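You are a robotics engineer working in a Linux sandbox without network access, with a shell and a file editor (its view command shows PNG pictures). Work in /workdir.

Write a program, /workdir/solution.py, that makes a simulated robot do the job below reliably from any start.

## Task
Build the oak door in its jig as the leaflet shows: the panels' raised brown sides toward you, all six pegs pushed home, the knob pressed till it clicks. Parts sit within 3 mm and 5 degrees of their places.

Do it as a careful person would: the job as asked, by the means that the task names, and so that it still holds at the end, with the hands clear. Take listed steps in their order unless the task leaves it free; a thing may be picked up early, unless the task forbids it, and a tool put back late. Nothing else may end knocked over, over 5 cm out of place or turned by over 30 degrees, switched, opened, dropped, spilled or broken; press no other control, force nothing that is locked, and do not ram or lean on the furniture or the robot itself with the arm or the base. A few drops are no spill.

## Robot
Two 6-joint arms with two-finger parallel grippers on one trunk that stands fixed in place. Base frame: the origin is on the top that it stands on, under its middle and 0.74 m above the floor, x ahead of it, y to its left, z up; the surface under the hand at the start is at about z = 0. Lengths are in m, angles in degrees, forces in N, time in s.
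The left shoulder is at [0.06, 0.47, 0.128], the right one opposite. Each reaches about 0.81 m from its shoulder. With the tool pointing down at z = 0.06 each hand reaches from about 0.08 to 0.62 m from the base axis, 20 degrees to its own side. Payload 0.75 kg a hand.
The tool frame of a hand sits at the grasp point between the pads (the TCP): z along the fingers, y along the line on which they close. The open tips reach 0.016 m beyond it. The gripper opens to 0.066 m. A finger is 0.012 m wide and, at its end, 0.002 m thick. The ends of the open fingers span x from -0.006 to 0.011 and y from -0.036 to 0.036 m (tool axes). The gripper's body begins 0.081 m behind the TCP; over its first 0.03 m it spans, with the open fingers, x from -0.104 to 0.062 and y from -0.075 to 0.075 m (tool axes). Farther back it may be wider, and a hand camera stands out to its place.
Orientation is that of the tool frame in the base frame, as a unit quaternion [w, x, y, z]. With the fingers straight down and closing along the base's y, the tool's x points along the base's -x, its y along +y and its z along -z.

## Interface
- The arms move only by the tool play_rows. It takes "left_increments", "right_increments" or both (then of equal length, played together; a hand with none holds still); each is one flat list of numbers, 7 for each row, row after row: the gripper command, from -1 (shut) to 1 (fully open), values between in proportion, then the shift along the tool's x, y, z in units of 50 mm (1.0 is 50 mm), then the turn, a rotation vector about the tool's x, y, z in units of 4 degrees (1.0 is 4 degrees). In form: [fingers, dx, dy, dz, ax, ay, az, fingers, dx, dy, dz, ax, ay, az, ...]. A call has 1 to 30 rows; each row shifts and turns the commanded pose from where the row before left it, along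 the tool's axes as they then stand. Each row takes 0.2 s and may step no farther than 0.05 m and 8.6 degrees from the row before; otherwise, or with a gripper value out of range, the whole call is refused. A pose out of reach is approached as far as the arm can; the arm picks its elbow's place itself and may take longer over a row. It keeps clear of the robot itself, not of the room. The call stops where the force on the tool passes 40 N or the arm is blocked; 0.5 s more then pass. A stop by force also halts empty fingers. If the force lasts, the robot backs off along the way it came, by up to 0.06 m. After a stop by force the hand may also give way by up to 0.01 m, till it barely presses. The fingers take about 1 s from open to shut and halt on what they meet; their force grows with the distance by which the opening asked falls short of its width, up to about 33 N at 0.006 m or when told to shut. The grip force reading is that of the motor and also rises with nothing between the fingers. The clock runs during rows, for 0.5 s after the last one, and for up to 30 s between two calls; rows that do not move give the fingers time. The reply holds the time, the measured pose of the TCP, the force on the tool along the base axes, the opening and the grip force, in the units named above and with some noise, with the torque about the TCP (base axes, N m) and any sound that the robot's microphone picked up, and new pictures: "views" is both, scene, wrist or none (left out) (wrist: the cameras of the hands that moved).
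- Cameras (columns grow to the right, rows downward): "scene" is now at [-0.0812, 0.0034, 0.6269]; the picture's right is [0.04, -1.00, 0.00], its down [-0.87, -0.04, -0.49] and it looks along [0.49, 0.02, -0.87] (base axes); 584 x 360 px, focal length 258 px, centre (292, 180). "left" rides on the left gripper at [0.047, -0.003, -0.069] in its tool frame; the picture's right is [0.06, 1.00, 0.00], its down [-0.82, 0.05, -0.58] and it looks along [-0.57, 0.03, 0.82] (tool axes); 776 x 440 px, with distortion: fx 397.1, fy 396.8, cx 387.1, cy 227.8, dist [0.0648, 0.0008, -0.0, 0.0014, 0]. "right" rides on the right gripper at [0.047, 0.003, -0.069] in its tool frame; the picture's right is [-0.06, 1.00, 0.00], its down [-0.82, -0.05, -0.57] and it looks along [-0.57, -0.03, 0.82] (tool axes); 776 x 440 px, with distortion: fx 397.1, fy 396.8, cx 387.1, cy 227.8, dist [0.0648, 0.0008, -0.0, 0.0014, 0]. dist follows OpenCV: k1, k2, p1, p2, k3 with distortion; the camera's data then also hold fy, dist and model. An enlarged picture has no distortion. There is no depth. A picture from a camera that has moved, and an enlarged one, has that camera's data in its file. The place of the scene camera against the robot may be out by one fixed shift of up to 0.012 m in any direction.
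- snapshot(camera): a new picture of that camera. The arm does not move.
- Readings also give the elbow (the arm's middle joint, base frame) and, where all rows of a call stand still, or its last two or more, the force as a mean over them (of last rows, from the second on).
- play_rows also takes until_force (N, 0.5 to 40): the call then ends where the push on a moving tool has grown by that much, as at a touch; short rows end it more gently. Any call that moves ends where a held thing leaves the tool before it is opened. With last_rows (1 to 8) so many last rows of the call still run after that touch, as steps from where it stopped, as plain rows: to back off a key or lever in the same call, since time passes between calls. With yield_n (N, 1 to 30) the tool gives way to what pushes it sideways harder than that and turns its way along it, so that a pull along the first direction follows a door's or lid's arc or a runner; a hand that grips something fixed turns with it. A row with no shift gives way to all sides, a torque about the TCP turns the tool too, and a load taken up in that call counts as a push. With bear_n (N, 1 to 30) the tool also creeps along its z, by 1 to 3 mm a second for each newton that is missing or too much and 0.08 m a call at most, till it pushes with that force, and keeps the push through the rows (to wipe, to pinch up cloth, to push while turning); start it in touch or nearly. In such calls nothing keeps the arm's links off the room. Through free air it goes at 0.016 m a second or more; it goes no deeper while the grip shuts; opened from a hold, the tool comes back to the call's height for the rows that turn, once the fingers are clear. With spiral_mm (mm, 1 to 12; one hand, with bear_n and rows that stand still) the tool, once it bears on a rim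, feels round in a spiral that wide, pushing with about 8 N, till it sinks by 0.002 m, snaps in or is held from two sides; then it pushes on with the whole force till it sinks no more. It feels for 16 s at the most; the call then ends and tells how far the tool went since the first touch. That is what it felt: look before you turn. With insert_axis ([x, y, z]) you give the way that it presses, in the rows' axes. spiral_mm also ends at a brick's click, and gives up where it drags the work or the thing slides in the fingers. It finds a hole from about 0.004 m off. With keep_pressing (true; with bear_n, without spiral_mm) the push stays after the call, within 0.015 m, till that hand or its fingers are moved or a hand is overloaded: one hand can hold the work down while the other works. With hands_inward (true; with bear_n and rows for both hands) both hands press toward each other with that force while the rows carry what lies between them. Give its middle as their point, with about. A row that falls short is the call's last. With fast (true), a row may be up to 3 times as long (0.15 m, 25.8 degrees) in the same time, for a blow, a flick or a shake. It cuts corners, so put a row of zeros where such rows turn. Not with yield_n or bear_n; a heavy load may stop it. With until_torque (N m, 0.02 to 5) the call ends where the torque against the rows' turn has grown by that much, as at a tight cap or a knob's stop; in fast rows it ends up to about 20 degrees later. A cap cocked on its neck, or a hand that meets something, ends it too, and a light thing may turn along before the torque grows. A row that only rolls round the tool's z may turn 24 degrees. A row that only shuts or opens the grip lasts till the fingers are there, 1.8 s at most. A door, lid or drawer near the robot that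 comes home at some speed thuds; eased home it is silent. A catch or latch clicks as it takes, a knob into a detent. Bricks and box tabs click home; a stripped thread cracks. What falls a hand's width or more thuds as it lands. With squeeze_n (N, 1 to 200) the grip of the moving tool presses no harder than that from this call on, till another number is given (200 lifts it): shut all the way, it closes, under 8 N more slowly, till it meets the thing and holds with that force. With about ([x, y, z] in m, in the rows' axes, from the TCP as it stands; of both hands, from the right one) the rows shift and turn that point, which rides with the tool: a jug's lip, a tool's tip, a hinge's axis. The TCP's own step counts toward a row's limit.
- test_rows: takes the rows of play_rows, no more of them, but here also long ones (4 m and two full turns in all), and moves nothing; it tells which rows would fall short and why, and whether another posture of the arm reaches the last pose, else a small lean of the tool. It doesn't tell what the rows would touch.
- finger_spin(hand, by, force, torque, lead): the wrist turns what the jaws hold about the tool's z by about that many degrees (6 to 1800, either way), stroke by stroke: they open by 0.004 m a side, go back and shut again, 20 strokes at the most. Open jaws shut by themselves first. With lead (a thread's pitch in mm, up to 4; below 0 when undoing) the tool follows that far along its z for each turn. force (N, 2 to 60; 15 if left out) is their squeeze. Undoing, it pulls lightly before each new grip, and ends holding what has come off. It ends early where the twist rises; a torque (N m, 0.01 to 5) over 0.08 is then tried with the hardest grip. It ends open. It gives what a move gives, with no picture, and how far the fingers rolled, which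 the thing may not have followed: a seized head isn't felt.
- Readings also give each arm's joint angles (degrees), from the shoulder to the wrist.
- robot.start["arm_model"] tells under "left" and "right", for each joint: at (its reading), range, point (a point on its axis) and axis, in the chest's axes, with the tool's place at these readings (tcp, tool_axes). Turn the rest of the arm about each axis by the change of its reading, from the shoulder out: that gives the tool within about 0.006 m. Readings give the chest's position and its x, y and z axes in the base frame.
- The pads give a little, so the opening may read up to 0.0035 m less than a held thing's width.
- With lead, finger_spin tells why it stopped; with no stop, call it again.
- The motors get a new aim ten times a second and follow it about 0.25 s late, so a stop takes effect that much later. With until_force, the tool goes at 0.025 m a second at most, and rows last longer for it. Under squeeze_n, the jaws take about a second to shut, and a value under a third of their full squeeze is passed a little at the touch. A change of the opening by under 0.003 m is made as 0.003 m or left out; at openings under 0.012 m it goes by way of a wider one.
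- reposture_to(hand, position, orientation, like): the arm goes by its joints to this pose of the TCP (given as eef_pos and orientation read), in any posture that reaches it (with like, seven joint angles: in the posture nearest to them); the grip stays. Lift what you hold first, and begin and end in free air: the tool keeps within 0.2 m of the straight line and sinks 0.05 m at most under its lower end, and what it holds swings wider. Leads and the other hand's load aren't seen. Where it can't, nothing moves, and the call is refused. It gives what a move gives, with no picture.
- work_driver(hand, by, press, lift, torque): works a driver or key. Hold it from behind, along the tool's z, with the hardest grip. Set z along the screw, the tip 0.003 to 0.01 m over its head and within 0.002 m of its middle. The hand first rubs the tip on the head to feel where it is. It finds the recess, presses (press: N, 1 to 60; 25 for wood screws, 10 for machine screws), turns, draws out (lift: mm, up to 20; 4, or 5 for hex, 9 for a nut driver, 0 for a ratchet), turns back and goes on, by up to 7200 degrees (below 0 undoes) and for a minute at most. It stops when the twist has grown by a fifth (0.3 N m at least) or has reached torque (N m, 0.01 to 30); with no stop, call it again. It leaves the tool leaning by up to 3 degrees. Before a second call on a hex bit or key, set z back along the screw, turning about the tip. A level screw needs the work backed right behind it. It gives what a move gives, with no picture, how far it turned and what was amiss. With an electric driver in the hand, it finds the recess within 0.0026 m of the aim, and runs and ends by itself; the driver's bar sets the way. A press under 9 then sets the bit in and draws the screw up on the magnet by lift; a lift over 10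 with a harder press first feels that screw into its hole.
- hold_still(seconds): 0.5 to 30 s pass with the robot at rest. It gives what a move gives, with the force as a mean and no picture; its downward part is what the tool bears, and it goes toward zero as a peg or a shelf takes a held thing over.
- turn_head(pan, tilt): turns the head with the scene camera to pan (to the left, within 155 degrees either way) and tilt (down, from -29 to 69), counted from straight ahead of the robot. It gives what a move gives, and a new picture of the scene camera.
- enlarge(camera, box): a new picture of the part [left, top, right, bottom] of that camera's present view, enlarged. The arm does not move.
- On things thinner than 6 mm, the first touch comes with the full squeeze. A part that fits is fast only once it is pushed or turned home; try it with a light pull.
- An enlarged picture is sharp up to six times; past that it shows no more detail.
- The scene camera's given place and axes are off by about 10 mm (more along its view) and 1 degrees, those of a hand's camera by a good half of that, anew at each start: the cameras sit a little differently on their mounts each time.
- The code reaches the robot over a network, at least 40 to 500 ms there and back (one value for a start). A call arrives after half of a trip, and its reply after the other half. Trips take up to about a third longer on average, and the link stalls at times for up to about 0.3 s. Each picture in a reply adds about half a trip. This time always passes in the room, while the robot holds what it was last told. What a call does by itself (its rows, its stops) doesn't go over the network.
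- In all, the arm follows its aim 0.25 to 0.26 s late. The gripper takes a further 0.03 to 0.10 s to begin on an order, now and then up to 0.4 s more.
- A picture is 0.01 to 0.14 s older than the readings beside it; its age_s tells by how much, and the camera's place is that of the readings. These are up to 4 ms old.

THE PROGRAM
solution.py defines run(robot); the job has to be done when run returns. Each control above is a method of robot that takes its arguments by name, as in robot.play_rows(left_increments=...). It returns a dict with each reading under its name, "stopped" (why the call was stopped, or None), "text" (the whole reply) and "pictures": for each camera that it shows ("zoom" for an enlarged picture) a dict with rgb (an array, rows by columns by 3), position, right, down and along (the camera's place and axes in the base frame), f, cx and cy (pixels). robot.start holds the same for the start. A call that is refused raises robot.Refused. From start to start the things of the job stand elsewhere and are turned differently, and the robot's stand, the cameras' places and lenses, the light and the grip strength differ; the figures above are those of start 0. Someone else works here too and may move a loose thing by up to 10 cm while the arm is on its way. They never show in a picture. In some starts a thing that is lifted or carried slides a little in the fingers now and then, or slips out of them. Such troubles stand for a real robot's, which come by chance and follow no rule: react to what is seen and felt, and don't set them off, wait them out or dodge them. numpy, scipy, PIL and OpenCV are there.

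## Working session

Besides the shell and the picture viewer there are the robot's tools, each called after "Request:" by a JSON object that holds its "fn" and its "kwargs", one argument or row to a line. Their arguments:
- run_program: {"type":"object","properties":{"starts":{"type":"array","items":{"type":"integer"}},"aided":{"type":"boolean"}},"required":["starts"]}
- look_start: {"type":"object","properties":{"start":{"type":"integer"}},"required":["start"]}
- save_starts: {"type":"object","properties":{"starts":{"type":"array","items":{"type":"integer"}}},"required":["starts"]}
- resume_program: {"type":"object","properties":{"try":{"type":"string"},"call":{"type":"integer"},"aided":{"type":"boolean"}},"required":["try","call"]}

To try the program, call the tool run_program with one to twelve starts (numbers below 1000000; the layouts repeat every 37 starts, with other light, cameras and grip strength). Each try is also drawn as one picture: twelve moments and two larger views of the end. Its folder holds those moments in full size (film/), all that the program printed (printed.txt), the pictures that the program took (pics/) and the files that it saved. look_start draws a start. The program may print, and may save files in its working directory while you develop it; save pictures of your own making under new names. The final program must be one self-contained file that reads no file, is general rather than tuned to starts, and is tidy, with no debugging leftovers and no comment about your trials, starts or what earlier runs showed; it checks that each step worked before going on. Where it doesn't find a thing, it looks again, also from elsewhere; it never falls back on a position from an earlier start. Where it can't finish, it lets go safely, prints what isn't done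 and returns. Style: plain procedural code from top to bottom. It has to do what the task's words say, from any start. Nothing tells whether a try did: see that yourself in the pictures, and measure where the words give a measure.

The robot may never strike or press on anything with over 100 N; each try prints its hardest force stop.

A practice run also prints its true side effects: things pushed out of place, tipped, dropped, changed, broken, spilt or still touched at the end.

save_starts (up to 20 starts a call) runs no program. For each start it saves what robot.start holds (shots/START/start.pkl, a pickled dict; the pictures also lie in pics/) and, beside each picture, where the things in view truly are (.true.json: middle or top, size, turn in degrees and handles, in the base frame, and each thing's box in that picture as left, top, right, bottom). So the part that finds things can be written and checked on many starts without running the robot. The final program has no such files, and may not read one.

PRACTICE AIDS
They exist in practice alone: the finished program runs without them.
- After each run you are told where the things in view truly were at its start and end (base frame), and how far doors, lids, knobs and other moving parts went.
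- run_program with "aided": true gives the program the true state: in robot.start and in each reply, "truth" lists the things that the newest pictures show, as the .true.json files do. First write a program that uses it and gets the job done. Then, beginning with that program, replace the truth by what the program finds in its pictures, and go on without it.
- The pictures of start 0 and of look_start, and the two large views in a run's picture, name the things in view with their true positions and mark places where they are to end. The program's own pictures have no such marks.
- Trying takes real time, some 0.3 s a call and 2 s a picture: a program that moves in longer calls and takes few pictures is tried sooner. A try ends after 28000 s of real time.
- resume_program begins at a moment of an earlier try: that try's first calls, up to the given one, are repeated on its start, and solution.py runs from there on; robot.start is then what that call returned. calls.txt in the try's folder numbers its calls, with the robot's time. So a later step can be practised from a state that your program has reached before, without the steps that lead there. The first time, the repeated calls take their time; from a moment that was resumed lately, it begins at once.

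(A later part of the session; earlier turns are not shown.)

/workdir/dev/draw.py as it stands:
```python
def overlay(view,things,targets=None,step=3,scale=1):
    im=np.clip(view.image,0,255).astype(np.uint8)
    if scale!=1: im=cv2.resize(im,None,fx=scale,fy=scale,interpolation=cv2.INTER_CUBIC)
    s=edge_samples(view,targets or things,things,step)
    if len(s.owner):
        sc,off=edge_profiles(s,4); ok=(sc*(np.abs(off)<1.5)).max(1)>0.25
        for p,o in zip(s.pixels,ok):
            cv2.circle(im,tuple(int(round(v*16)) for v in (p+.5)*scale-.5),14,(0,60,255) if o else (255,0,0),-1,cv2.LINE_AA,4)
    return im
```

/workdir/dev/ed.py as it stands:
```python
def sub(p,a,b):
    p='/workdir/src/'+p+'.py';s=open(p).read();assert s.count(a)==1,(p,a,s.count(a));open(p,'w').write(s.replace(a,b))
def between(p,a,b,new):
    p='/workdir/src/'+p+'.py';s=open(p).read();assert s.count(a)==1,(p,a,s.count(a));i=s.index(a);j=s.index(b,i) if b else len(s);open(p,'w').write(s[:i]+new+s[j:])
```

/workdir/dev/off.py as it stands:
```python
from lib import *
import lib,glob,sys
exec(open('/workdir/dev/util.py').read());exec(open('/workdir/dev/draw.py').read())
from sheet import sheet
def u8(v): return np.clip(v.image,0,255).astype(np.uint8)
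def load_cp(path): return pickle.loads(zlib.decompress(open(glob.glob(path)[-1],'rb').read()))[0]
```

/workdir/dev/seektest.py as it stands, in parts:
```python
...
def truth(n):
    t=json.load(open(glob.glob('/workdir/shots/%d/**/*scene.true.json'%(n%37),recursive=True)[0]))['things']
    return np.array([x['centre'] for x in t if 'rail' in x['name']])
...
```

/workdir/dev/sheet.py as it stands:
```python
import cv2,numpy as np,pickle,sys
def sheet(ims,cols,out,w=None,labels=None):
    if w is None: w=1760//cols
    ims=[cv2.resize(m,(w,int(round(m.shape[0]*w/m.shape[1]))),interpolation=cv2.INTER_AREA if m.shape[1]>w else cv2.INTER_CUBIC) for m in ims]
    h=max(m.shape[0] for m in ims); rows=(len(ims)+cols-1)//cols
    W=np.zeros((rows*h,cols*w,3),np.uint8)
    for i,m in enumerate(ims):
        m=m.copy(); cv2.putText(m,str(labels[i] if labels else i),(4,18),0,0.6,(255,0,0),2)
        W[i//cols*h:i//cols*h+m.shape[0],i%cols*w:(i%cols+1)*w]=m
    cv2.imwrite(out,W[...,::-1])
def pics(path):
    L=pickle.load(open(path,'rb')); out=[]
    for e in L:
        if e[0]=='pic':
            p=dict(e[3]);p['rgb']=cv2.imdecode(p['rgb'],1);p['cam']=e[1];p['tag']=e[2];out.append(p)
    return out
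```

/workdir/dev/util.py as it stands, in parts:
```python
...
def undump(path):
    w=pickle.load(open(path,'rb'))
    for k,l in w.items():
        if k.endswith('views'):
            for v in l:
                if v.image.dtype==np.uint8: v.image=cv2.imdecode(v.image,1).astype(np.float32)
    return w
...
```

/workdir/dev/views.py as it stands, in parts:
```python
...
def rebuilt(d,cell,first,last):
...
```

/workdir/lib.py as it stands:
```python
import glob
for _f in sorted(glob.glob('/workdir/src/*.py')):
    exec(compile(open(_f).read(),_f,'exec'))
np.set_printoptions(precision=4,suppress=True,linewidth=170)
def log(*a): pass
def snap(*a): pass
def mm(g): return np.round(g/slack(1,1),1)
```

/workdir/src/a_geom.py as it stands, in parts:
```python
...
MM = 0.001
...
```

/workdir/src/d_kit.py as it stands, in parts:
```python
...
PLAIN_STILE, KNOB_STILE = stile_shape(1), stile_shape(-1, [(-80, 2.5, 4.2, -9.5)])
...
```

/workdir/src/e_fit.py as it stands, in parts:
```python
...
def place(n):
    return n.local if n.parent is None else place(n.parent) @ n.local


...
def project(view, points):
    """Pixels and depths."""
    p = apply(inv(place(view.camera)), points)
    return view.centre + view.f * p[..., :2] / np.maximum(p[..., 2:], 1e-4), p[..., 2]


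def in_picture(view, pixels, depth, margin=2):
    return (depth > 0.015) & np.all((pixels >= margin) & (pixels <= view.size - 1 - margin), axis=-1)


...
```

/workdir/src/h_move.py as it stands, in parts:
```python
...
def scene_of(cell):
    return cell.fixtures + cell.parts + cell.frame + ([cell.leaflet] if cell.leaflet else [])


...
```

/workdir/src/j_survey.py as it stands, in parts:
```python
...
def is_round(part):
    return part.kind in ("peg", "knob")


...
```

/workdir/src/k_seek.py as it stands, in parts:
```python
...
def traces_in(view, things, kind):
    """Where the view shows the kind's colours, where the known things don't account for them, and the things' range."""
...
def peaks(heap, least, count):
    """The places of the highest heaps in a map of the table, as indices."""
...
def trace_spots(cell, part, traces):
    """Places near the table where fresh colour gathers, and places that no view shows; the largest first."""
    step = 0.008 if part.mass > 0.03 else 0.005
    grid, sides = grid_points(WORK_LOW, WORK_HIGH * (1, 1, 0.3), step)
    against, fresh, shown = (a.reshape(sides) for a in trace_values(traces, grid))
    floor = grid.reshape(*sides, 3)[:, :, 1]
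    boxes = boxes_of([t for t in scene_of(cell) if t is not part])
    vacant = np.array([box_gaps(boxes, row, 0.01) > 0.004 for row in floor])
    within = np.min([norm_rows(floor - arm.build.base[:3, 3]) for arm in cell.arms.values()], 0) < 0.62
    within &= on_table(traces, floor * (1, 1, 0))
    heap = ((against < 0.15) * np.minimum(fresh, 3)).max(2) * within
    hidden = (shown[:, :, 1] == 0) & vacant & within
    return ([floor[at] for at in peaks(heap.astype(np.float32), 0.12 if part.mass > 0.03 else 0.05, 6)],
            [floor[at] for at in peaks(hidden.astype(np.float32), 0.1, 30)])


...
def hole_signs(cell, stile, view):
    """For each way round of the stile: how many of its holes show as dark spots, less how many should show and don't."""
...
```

```bash
cd /workdir; cd dev; PYTHONPATH=. python3 -c "
from ed import *
sub('n_seat','max(1.2, signs[0] + 0.6)','max(1.2, signs[0] + 0.4)')"; cd ..; cat > dev/holes2.py <<'E'
from views import *
import lib
vals=[]
def lg(*a):
    if a[0]=='   hole': vals.append(a[1:])
lib.log=lg
for d in sys.argv[1:]:
    d='runs/'+d
    f=glob.glob(f'{d}/cp_start_*.bin')[0];call=int(f.split('_')[-1][:-4])
    cell=load_cp(f);cell.lower.shape,cell.upper.shape=PLAIN_STILE,KNOB_STILE
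    L=sorted(int(os.path.basename(f).split('_')[0]) for f in glob.glob(d+'/pics/*_zoom.json'))
    calls=[int(l.split()[0]) for l in open(d+'/calls.txt') if l.split() and l.split()[-1]=='enlarge']
    last=[k for c,k in zip(calls,L) if c<=call][-1]
    vs=rebuilt(d,cell,0,last)
    for s in (cell.lower,cell.upper):
        vals.clear();sg=sum(hole_signs(cell,s,v) for k,tag,v in vs)
        print(d[5:],s.name[:5],np.round(place(s)[2,:3],1),np.round(sg,1),' '.join('%.2f'%x[3] for x in vals if x[0]==0)[:90],'|','%.2f'%max([x[3] for x in vals if x[0]==1],default=0))
E
./py 560 dev/holes2.py 028_start7 027_start8 027_start12 030_start46 030_start57 030_start65 030_start68 029_start34 030_start72 029_start36 030_start70 2>&1 | tail -30
```

```text
028_start7 plain [-0.  0.  1.] [ 4.2 -5.1 -5.1  4.2] 0.35 0.45 0.94 0.74 1.07 1.25 | 0.03
028_start7 knob  [ 0. -0.  1.] [ 5.8 -7.6 -4.8  4.8] 0.90 0.86 0.91 1.19 1.05 1.15 | 0.02
027_start8 plain [0. 0. 1.] [ 3.5 -4.7 -4.7  3.6] 0.48 0.42 0.09 0.78 0.72 0.78 0.94 | 0.01
027_start8 knob  [ 0. -0.  1.] [11.1 -9.9 -7.6  7.5] 0.88 0.67 1.28 0.67 1.32 0.29 1.18 0.84 1.06 1.30 0.88 0.72 1.09 | 0.03
027_start12 plain [-0.  0.  1.] [ 5.7 -5.6 -5.6  5.7] 0.26 0.29 0.99 0.62 0.46 0.51 0.68 | 0.01
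027_start12 knob  [0. 0. 1.] [ 11.8 -13.5 -10.5   9.1] 0.55 0.40 0.46 0.90 0.29 1.03 1.39 1.44 0.62 0.97 1.26 0.13 0.57 1.60 0.29 | 0.05
030_start46 plain [ 0. -0.  1.] [1.5 0.  0.  1.5] 0.57 0.52 | 0.00
030_start46 knob  [0. 0. 1.] [ 11.2 -10.9  -7.7   7.7] 0.76 0.83 1.23 0.58 0.91 0.32 1.03 0.95 0.74 1.07 1.08 0.80 0.99 | 0.03
030_start57 plain [-0. -0.  1.] [ 8.7 -8.5 -8.5  8.7] 0.56 0.60 0.53 0.31 0.86 0.89 0.65 0.58 0.84 0.32 | 0.02
030_start57 knob  [ 0. -0.  1.] [ 7.4 -6.5 -5.8  4.7] 0.48 0.24 0.53 0.57 0.50 1.23 1.52 0.76 1.01 | 0.05
030_start65 plain [-0.  0.  1.] [ 5.5 -5.4 -5.4  5.5] 0.32 0.34 0.53 0.81 0.84 0.73 0.78 | 0.01
030_start65 knob  [ 0. -0.  1.] [ 7.3 -5.9 -4.2  4.2] 0.64 0.45 0.60 0.89 0.98 1.30 1.21 0.77 0.20 | 0.01
030_start68 plain [ 0. -0.  1.] [ 2.4 -2.9 -3.   2.4] 0.58 0.26 0.07 0.51 0.47 | 0.00
030_start68 knob  [ 0. -0.  1.] [  9.  -13.1  -8.6   9. ] 0.49 0.35 0.53 1.19 1.04 1.13 1.01 0.81 0.77 0.20 1.10 | 0.10
029_start34 plain [-0. -0.  1.] [ 1. -1. -1.  1.] 0.61 | -0.01
029_start34 knob  [0. 0. 1.] [10.  -8.  -6.3  7.3] 0.88 0.88 1.04 0.72 1.12 0.56 1.32 1.27 1.02 1.16 1.15 | 0.05
030_start72 plain [ 0. -0.  1.] [ 11.4 -11.5 -12.   11.9] 0.21 0.93 0.72 1.09 0.40 0.03 0.85 0.70 0.67 0.62 0.84 0.75 0.72 0.70 0.67 | 0.03
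030_start72 knob  [-0.  0.  1.] [ 7.9 -7.7 -5.1  5. ] 0.61 0.62 0.70 0.89 1.08 1.17 1.15 1.21 0.24 | 0.03
029_start36 plain [-0.  0.  1.] [ 5.  -5.9 -5.8  5. ] 0.75 1.43 1.15 1.29 1.15 1.09 | 0.01
029_start36 knob  [0. 0. 1.] [ 9.2 -8.3 -6.6  7.5] 0.48 0.56 0.57 0.51 0.61 1.81 1.51 0.54 1.59 1.11 1.20 | 0.04
030_start70 plain [ 0. -0.  1.] [ 5.9 -6.8 -6.8  5.9] 0.73 0.80 0.99 0.13 0.53 0.59 0.72 0.82 | 0.01
030_start70 knob  [ 0. -0.  1.] [ 4.5 -5.2 -3.5  2.7] 0.84 0.65 0.91 0.52 0.87 0.18 | 0.03
```

```bash
cd /workdir; for f in runs/0[123]*/log.txt; do awk -v f=$f '/ PLAN /{p=$0} /STOP.*left the tool/||/not between the fingers/||/has turned in/{split(f,a,"/"); print a[2], substr(p,1,48), "|", substr($0,1,62)}' $f; done | cut -c1-150; ls -d runs/0[123]*_start* | wc -l
```

```text
012_start14 147/330 PLAN rail 3 right mortise 0 False 4.21 g | 162/357    STOP stopped in row 5 (right hand): the held thing 
014_start14 184/322 PLAN rail 1 right mortise False 4.27 gri | 193/337    STOP stopped in row 9 (right hand): the held thing 
014_start14 208/368 PLAN rail 1 right mortise False 4.2 grip | 220/389    STOP stopped in row 12 (right hand): the held thing
014_start14 235/420 PLAN rail 1 right mortise False 4.2 grip | 247/441    STOP stopped in row 8 (right hand): the held thing 
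014_start16 659/1034 PLAN peg 2 left hole False 2.35 grip 1  | 670/1057 SETBACK the peg 2 is not between the fingers
014_start18 592/1166 PLAN peg 4 left hole False 2.37 grip 1  | 604/1195 SETBACK the peg 4 is not between the fingers
016_start16 290/538 PLAN panel 1 right bay True 0.98 grip 0  | 318/592 SETBACK the panel 1 is not between the fingers
016_start18 203/482 PLAN rail 3 left mortise False 4.09 grip | 217/509    STOP stopped in row 6 (left hand): the held thing l
016_start24 500/1028 PLAN peg 4 left hole False 3.72 grip 1  | 566/1140    STOP stopped in row 1 (left hand): the held thing 
016_start24 500/1028 PLAN peg 4 left hole False 3.72 grip 1  | 567/1141 SETBACK the peg 4 is not between the fingers
016_start3 247/482 PLAN panel 1 right bay False 2.15 grip 0 | 258/500    STOP stopped in row 14 (right hand): the held thing
023_start14 95/214 PLAN rail 1 right mortise False 3.98 grip | 106/233    STOP stopped in row 8 (right hand): the held thing 
023_start23 70/222 PLAN rail 1 right table False 2.47 grip 1 | 81/243    STOP stopped in row 8 (right hand): the held thing l
023_start23 471/1016 PLAN knob stile right top False 3.13 gr | 483/1038    STOP stopped in row 7 (right hand): the held thing
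024_start2 191/451 PLAN rail 2 right mortise False 4.08 gri | 203/475    STOP stopped in row 8 (right hand): the held thing 
024_start6 82/268 PLAN rail 1 left table False 0.31 grip 0  | 96/299    STOP stopped in row 11 (left hand): the held thing l
028_start18 278/613 PLAN rail 3 right mortise False 2.91 gri | 291/645    STOP stopped in row 11 (right hand): the held thing
030_start39 326/685 PLAN rail 2 right mortise False 3.87 gri | 342/727    STOP stopped in row 8 (right hand): the held thing 
030_start57 482/1006 PLAN knob stile left table False 2.32 g | 501/1061    STOP stopped in row 16 (left hand): the held thing
102
```

```bash
cd /workdir; show(){ awk -F/ -v a=$2 -v b=$3 '$1>=a&&$1<=b' runs/$1/log.txt | grep -E 'PLAN|SETBACK|seek|HEARD|STOP' | cut -c1-140 | head -${4:-6}; echo; }; show 016_start3 258 330; show 023_start23 483 560; show 028_start18 291 330 5; show 030_start39 342 380 5; show 024_start2 203 240 5; show 024_start6 96 140 5; cat dev/exp1.py
```

```text
258/500    STOP stopped in row 14 (right hand): the held thing left the tool; the commanded pose is now the measured one
259/501 SETBACK the right arm was stopped: stopped in row 14 (right hand): the held thing left the tool; the commanded pose is now the measu
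271/507 seek panel 1 [321.48 -339.61 79.87] [321 -339 80] (np.float32(0.51), 0.78, 87, 2)
271/507 seek panel 1 [312 -312 12] [329 -308 76] (np.float32(0.31), 0.28, 176, 2)
271/507 seek panel 1 [216 -264 12] [202 -279 92] (np.float32(0.48), 0.23, 215, 2)
271/507 seek panel 1 [256 256 12] [209 287 109] (np.float32(0.3), 0.23, 197, 2)

483/1038    STOP stopped in row 7 (right hand): the held thing left the tool; the commanded pose is now the measured one
484/1039 SETBACK the right arm was stopped: stopped in row 7 (right hand): the held thing left the tool; the commanded pose is now the measu
498/1048 seek knob stile [154.33 -68.1 22.94] [155 -67 22] (np.float64(-0.31), 0.05, 84, False)
498/1048 seek knob stile [345.94 -168.2 204.96] [350 -169 209] (np.float64(-0.38), 0.33, 220, True)
498/1048 seek knob stile [272 648 12] [225 574 114] (np.float32(0.06), 0.15, 72, True)
498/1048 seek knob stile [504 648 12] [442 661 21] (np.float32(0.09), 0.12, 143, True)

291/645    STOP stopped in row 11 (right hand): the held thing left the tool; the commanded pose is now the measured one
292/646 SETBACK the right arm was stopped: stopped in row 11 (right hand): the held thing left the tool; the commanded pose is now the measu
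306/660 seek rail 3 [70.06 -259.38 9.89] [71 -258 10] (np.float32(0.97), 0.78, 275, True)
306/660 PLAN rail 3 right mortise False 2.85 grip 1 [0 0 -15] tool z [0.97 -0.01 -0.26]

342/727    STOP stopped in row 8 (right hand): the held thing left the tool; the commanded pose is now the measured one
343/728 SETBACK the right arm was stopped: stopped in row 8 (right hand): the held thing left the tool; the commanded pose is now the measur
355/739 seek rail 2 [91.91 -127.93 9.52] [131 -135 9] (np.float64(0.71), 0.63, 181, True)
365/765 PLAN rail 2 right mortise False 3.73 grip 1 [0 0 15] tool z [0.97 0.01 -0.26]

203/475    STOP stopped in row 8 (right hand): the held thing left the tool; the commanded pose is now the measured one
204/476 SETBACK the right arm was stopped: stopped in row 8 (right hand): the held thing left the tool; the commanded pose is now the measur
215/487 seek rail 2 [192.11 -33.13 10.22] [194 -34 11] (np.float64(0.05), 0.97, 45, False)
215/487 seek rail 2 [184 -88 12] [157 -82 72] (np.float32(0.09), 0.16, 64, False)
215/487 seek rail 2 [288 -168 12] [172 -81 76] (np.float32(-0.02), 0.16, 54, False)

96/299    STOP stopped in row 11 (left hand): the held thing left the tool; the commanded pose is now the measured one
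97/300 SETBACK the left arm was stopped: stopped in row 11 (left hand): the held thing left the tool; the commanded pose is now the measured
107/310 seek rail 1 [174.48 -87.97 22.72] [178 -87 25] (np.float64(-0.74), 0.17, 77, False)
107/310 seek rail 1 [208 -96 12] [174 -77 79] (np.float64(-0.01), 0.17, 43, False)
107/310 seek rail 1 [248 168 12] [314 165 170] (np.float64(-0.32), 0.24, 246, True)

_seat_part=seat_part
def seat_part(cell,part,seats):
    _seat_part(cell,part,seats);checkpoint(cell,part.name.replace(' ',''))
_survey=survey
def survey(cell):
    if 'STATE' not in globals(): _survey(cell);checkpoint(cell,'start')
_new_cell=new_cell
def new_cell(robot): return restore(robot,STATE) if 'STATE' in globals() else _new_cell(robot)
_recover=recover
def recover(cell):
    checkpoint(cell,'setback');_recover(cell)
_run=run
def run(robot):
    r=Counted(robot)
    try: _run(r);log('END')
    except Exception: log('CRASH',traceback.format_exc()[-900:])
    pickle.dump(MOVES,open('moves.pkl','wb'));pickle.dump(r.snapshot(camera='scene').get('truth'),open('truth.pkl','wb'))
_find_loose=find_loose
def find_loose(cell,part,views,near=None,guesses=()):
    before=DEV.calls;n=len(views);ok=_find_loose(cell,part,views,near,guesses)
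    if DEV.calls>before+8 or not ok or 'DUMPALL' in globals():
        dump('find_%s_%d'%(part.name.replace(' ',''),DEV.calls),cell=cell,views=views,n=n,part=part.name,near=near,guesses=guesses)
    return ok
```

```bash
cd /workdir; ls runs/016_start3/film runs/023_start23/film | tr '\n' ' '; ./py 60 - <<'E'
import cv2,glob,numpy as np,pickle
ims=[cv2.resize(cv2.imread(sorted(glob.glob(f'runs/{d}/film/*.png'))[-1]),(776,480)) for d in ('016_start3','023_start23')]
cv2.imwrite('v/a.png',np.hstack(ims))
for d in ('016_start3','023_start23'):
    try:
        for x in pickle.load(open(f'runs/{d}/truth.pkl','rb')):
            if 'panel' in str(x.get('name')) or 'stile' in str(x.get('name')): print(str(x)[:200])
    except Exception as e: print(e)
E
awk -F/ '$1>=244&&$1<=259' runs/016_start3/log.txt | cut -c1-140; grep -E '^(25[0-9]) ' runs/016_start3/calls.txt
```

```text
runs/016_start3/film: 00_0s.png 01_44s.png 02_74s.png 03_140s.png 04_220s.png 05_273s.png 06_394s.png 07_496s.png 08_691s.png 09_949s.png 10_1055s.png 11_1200s.png  runs/023_start23/film: 00_0s.png 01_48s.png 02_184s.png 03_308s.png 04_483s.png 05_736s.png 06_1130s.png 07_1404s.png 08_1745s.png 09_2152s.png 10_2933s.png 11_3189s.png [Errno 2] No such file or directory: 'runs/016_start3/truth.pkl'
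{'name': 'plain door stile', 'centre': [0.35, -0.17, 0.035], 'size': [0.36, 0.019, 0.045], 'yaw': -90.0, 'tilt': 0, 'foot_top_z': [0.012, 0.057]}
{'name': 'knob stile', 'centre': [0.35, -0.171, 0.205], 'size': [0.36, 0.045, 0.019], 'yaw': -90.0, 'tilt': 90, 'foot_top_z': [0.182, 0.227]}
{'name': 'raised door panel', 'centre': [0.348, -0.091, 0.119], 'size': [0.128, 0.014, 0.141], 'yaw': -90.0, 'tilt': 0, 'foot_top_z': [0.048, 0.189]}
{'name': 'raised door panel', 'centre': [0.348, -0.249, 0.119], 'size': [0.128, 0.014, 0.141], 'yaw': -90.0, 'tilt': 0, 'foot_top_z': [0.048, 0.189]}
245/470   fit rail 3 0.86 0.77 176 [0.7 -0.7 -0.5 0.1 -0.2 -0.1] sd [0.3 0.1 0.8 0.1 0.4 1]
245/470  seated rail 3 0.86 [0.7 -0.7 -0.5 0.1 -0.2 -0.1]
247/482 PLAN panel 1 right bay False 2.15 grip 0 [-1.9 -27 35] tool z [-0 0.53 -0.85]
249/486   fit panel 1 0.91 0.74 190 [0.6 -1.2 0.3 -1.1 -0.4 -0] sd [0.4 1.3 0.8 1.1 0.4 0.2]
253/491   fit panel 1 0.89 0.61 279 [0 0.3 0.1 -0.4 -0.1 -0] sd [0.2 0.5 0.3 0.6 0.2 0.1]
255/494   fit panel 1 0.92 0.27 306 [-0 -0.2 0.1 0.5 0 0] sd [0.2 0.7 0.3 0.6 0.1 0.1]
255/494   at grip [-1.3 -0.6 -0.3 0.5 -0.2 -0.2]
257/496   shut 13.7
258/500    STOP stopped in row 14 (right hand): the held thing left the tool; the commanded pose is now the measured one
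259/501 SETBACK the right arm was stopped: stopped in row 14 (right hand): the held thing left the tool; the commanded pose is now the measu
250 488.7 s play_rows
251 490.1 s play_rows
252 491.4 s play_rows
253 491.5 s enlarge
254 493.8 s play_rows
255 493.9 s enlarge
256 495.5 s play_rows
257 496.5 s play_rows
258 500.1 s play_rows
259 500.9 s reposture_to
```

View /workdir/v/a.png

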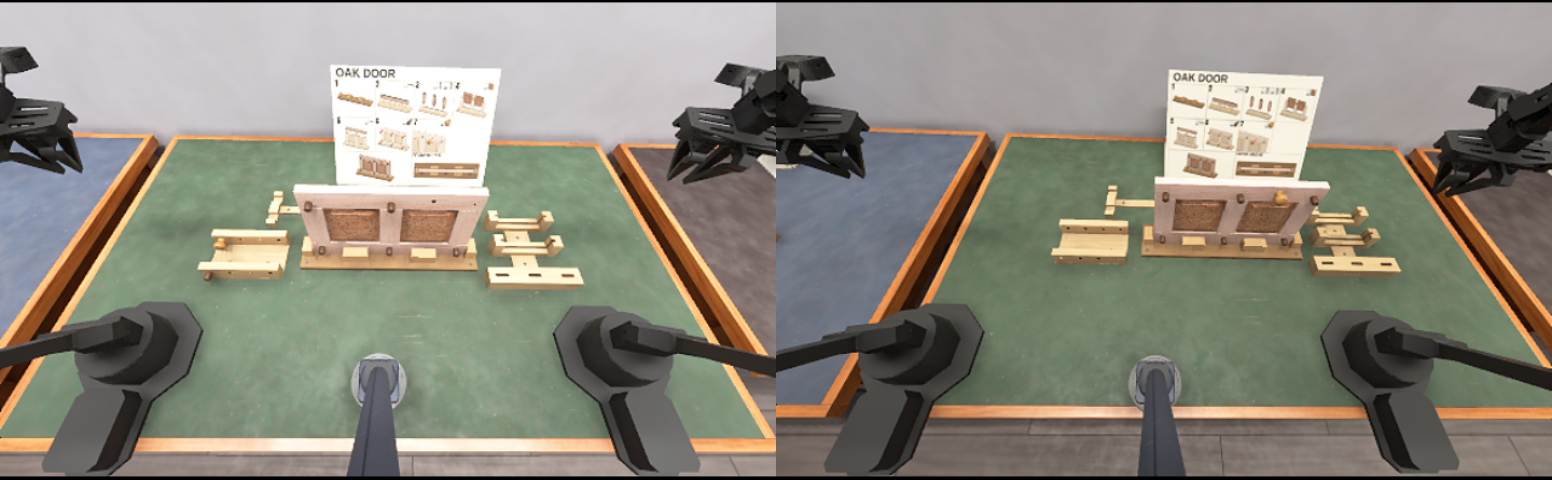

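```bash
cd /workdir; cat > /tmp/a.py <<'E'
from off import *
w=undump('runs/030_start57/find_knob_1710.pkl');cell=w['cell'];views=w['views'];print(len(views),w['n'],w['near'])
for p in cell.parts:
    if p.kind=='stile': p.shape=PLAIN_STILE if p is cell.lower else KNOB_STILE
part=cell.knob
for vs in (views[:w['n']],views):
    traces=[traces_in(v,[t for t in scene_of(cell) if t is not part],part.kind) for v in vs]
    spots,hidden=trace_spots(cell,part,traces)
    print(np.round(np.array(spots)[:,:2]/MM).tolist());print(np.round(np.array(hidden)[:,:2]/MM).tolist())
P=np.array([[0.152,-0.521,0.012]])
ims=[]
for v in views:
    px,d=project(v,P)
    if in_picture(v,px,d)[0]:
        im=u8(v)[...,::-1].copy();cv2.circle(im,tuple(int(x) for x in px[0]),25,(0,0,255),1);ims.append(cv2.resize(im,(520,300)))
print(len(ims));ims=ims[:6];ims+=[ims[0]*0]*(-len(ims)%3)
cv2.imwrite('v/a.png',np.vstack([np.hstack(ims[i:i+3]) for i in range(0,len(ims),3)]))
E
./py 300 /tmp/a.py
```

```text
34 6 [ 0.3492 -0.1519  0.2085]
[[287.0, 588.0], [192.0, 583.0], [447.0, 583.0], [-3.0, 583.0], [582.0, 583.0], [362.0, 588.0]]
[[102.0, -738.0], [107.0, -637.0], [147.0, 3.0], [247.0, -12.0], [462.0, -247.0], [462.0, -147.0], [457.0, -57.0], [12.0, -738.0], [537.0, -317.0], [537.0, -197.0], [437.0, 73.0], [72.0, -2.0], [532.0, 128.0], [537.0, -122.0], [472.0, -497.0], [262.0, 53.0], [77.0, 593.0], [392.0, -497.0], [472.0, -317.0], [407.0, 353.0], [147.0, 593.0], [47.0, -592.0], [412.0, 253.0], [162.0, -738.0], [167.0, -597.0], [587.0, -372.0], [542.0, -257.0], [402.0, -347.0], [192.0, 58.0], [-13.0, -678.0]]
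[[-28.0, 588.0], [302.0, 308.0], [167.0, -527.0], [332.0, -22.0], [302.0, 238.0], [277.0, -392.0]]Traceback (most recent call last):
  File "/tmp/a.py", line 9, in <module>
    print(np.round(np.array(spots)[:,:2]/MM).tolist());print(np.round(np.array(hidden)[:,:2]/MM).tolist())
                                                                      ~~~~~~~~~~~~~~~~^^^^^^
IndexError: too many indices for array: array is 1-dimensional, but 2 were indexed
```

View /workdir/v/a.png

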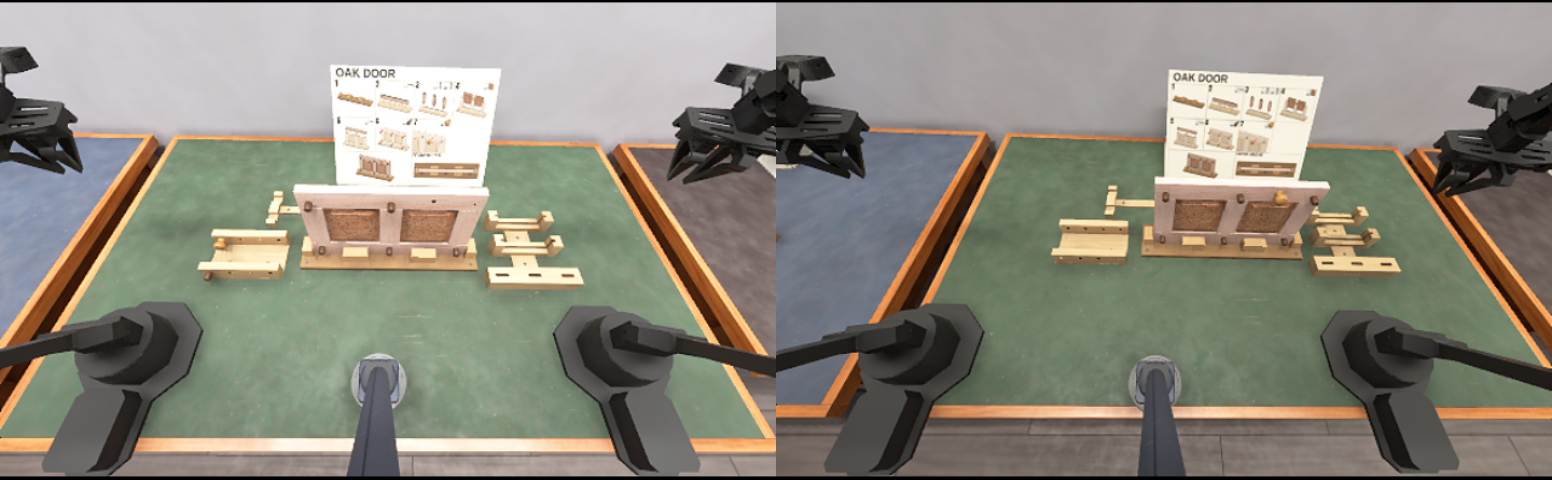

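```bash
cd /workdir/dev; cat > /tmp/e2.py <<'E'
from ed import *
sub('k_seek','''    heap = ((against < 0.15) * np.minimum(fresh, 3)).max(2) * within
    hidden = (shown[:, :, 1] == 0) & vacant & within
    return ([floor[at] for at in peaks(heap.astype(np.float32), 0.12 if part.mass > 0.03 else 0.05, 6)],''','''    heap = (((against < 0.15) * np.minimum(fresh, 3)).max(2) * within).astype(np.float32)
    if is_round(part):
        streaks = [cv2.morphologyEx(heap, cv2.MORPH_OPEN, np.ones(size, np.uint8)) for size in ((21, 1), (1, 21))]
        heap *= cv2.dilate(np.maximum(*streaks), np.ones((3, 3), np.uint8)) == 0
    hidden = (shown[:, :, 1] == 0) & vacant & within
    return ([floor[at] for at in peaks(heap, 0.12 if part.mass > 0.03 else 0.05, 6)],''')
E
PYTHONPATH=. python3 /tmp/e2.py; cd ..; sed -i 's/;print(np.round(np.array(hidden).*$//' /tmp/a.py; ./py 300 /tmp/a.py
```

```text
34 6 [ 0.3492 -0.1519  0.2085]
[[-3.0, 583.0], [577.0, 578.0], [642.0, 578.0], [182.0, 563.0], [442.0, 563.0], [-28.0, 388.0]]
[[-28.0, 588.0], [167.0, -527.0], [332.0, -22.0], [277.0, -392.0], [277.0, -322.0], [382.0, -172.0]]
8
```

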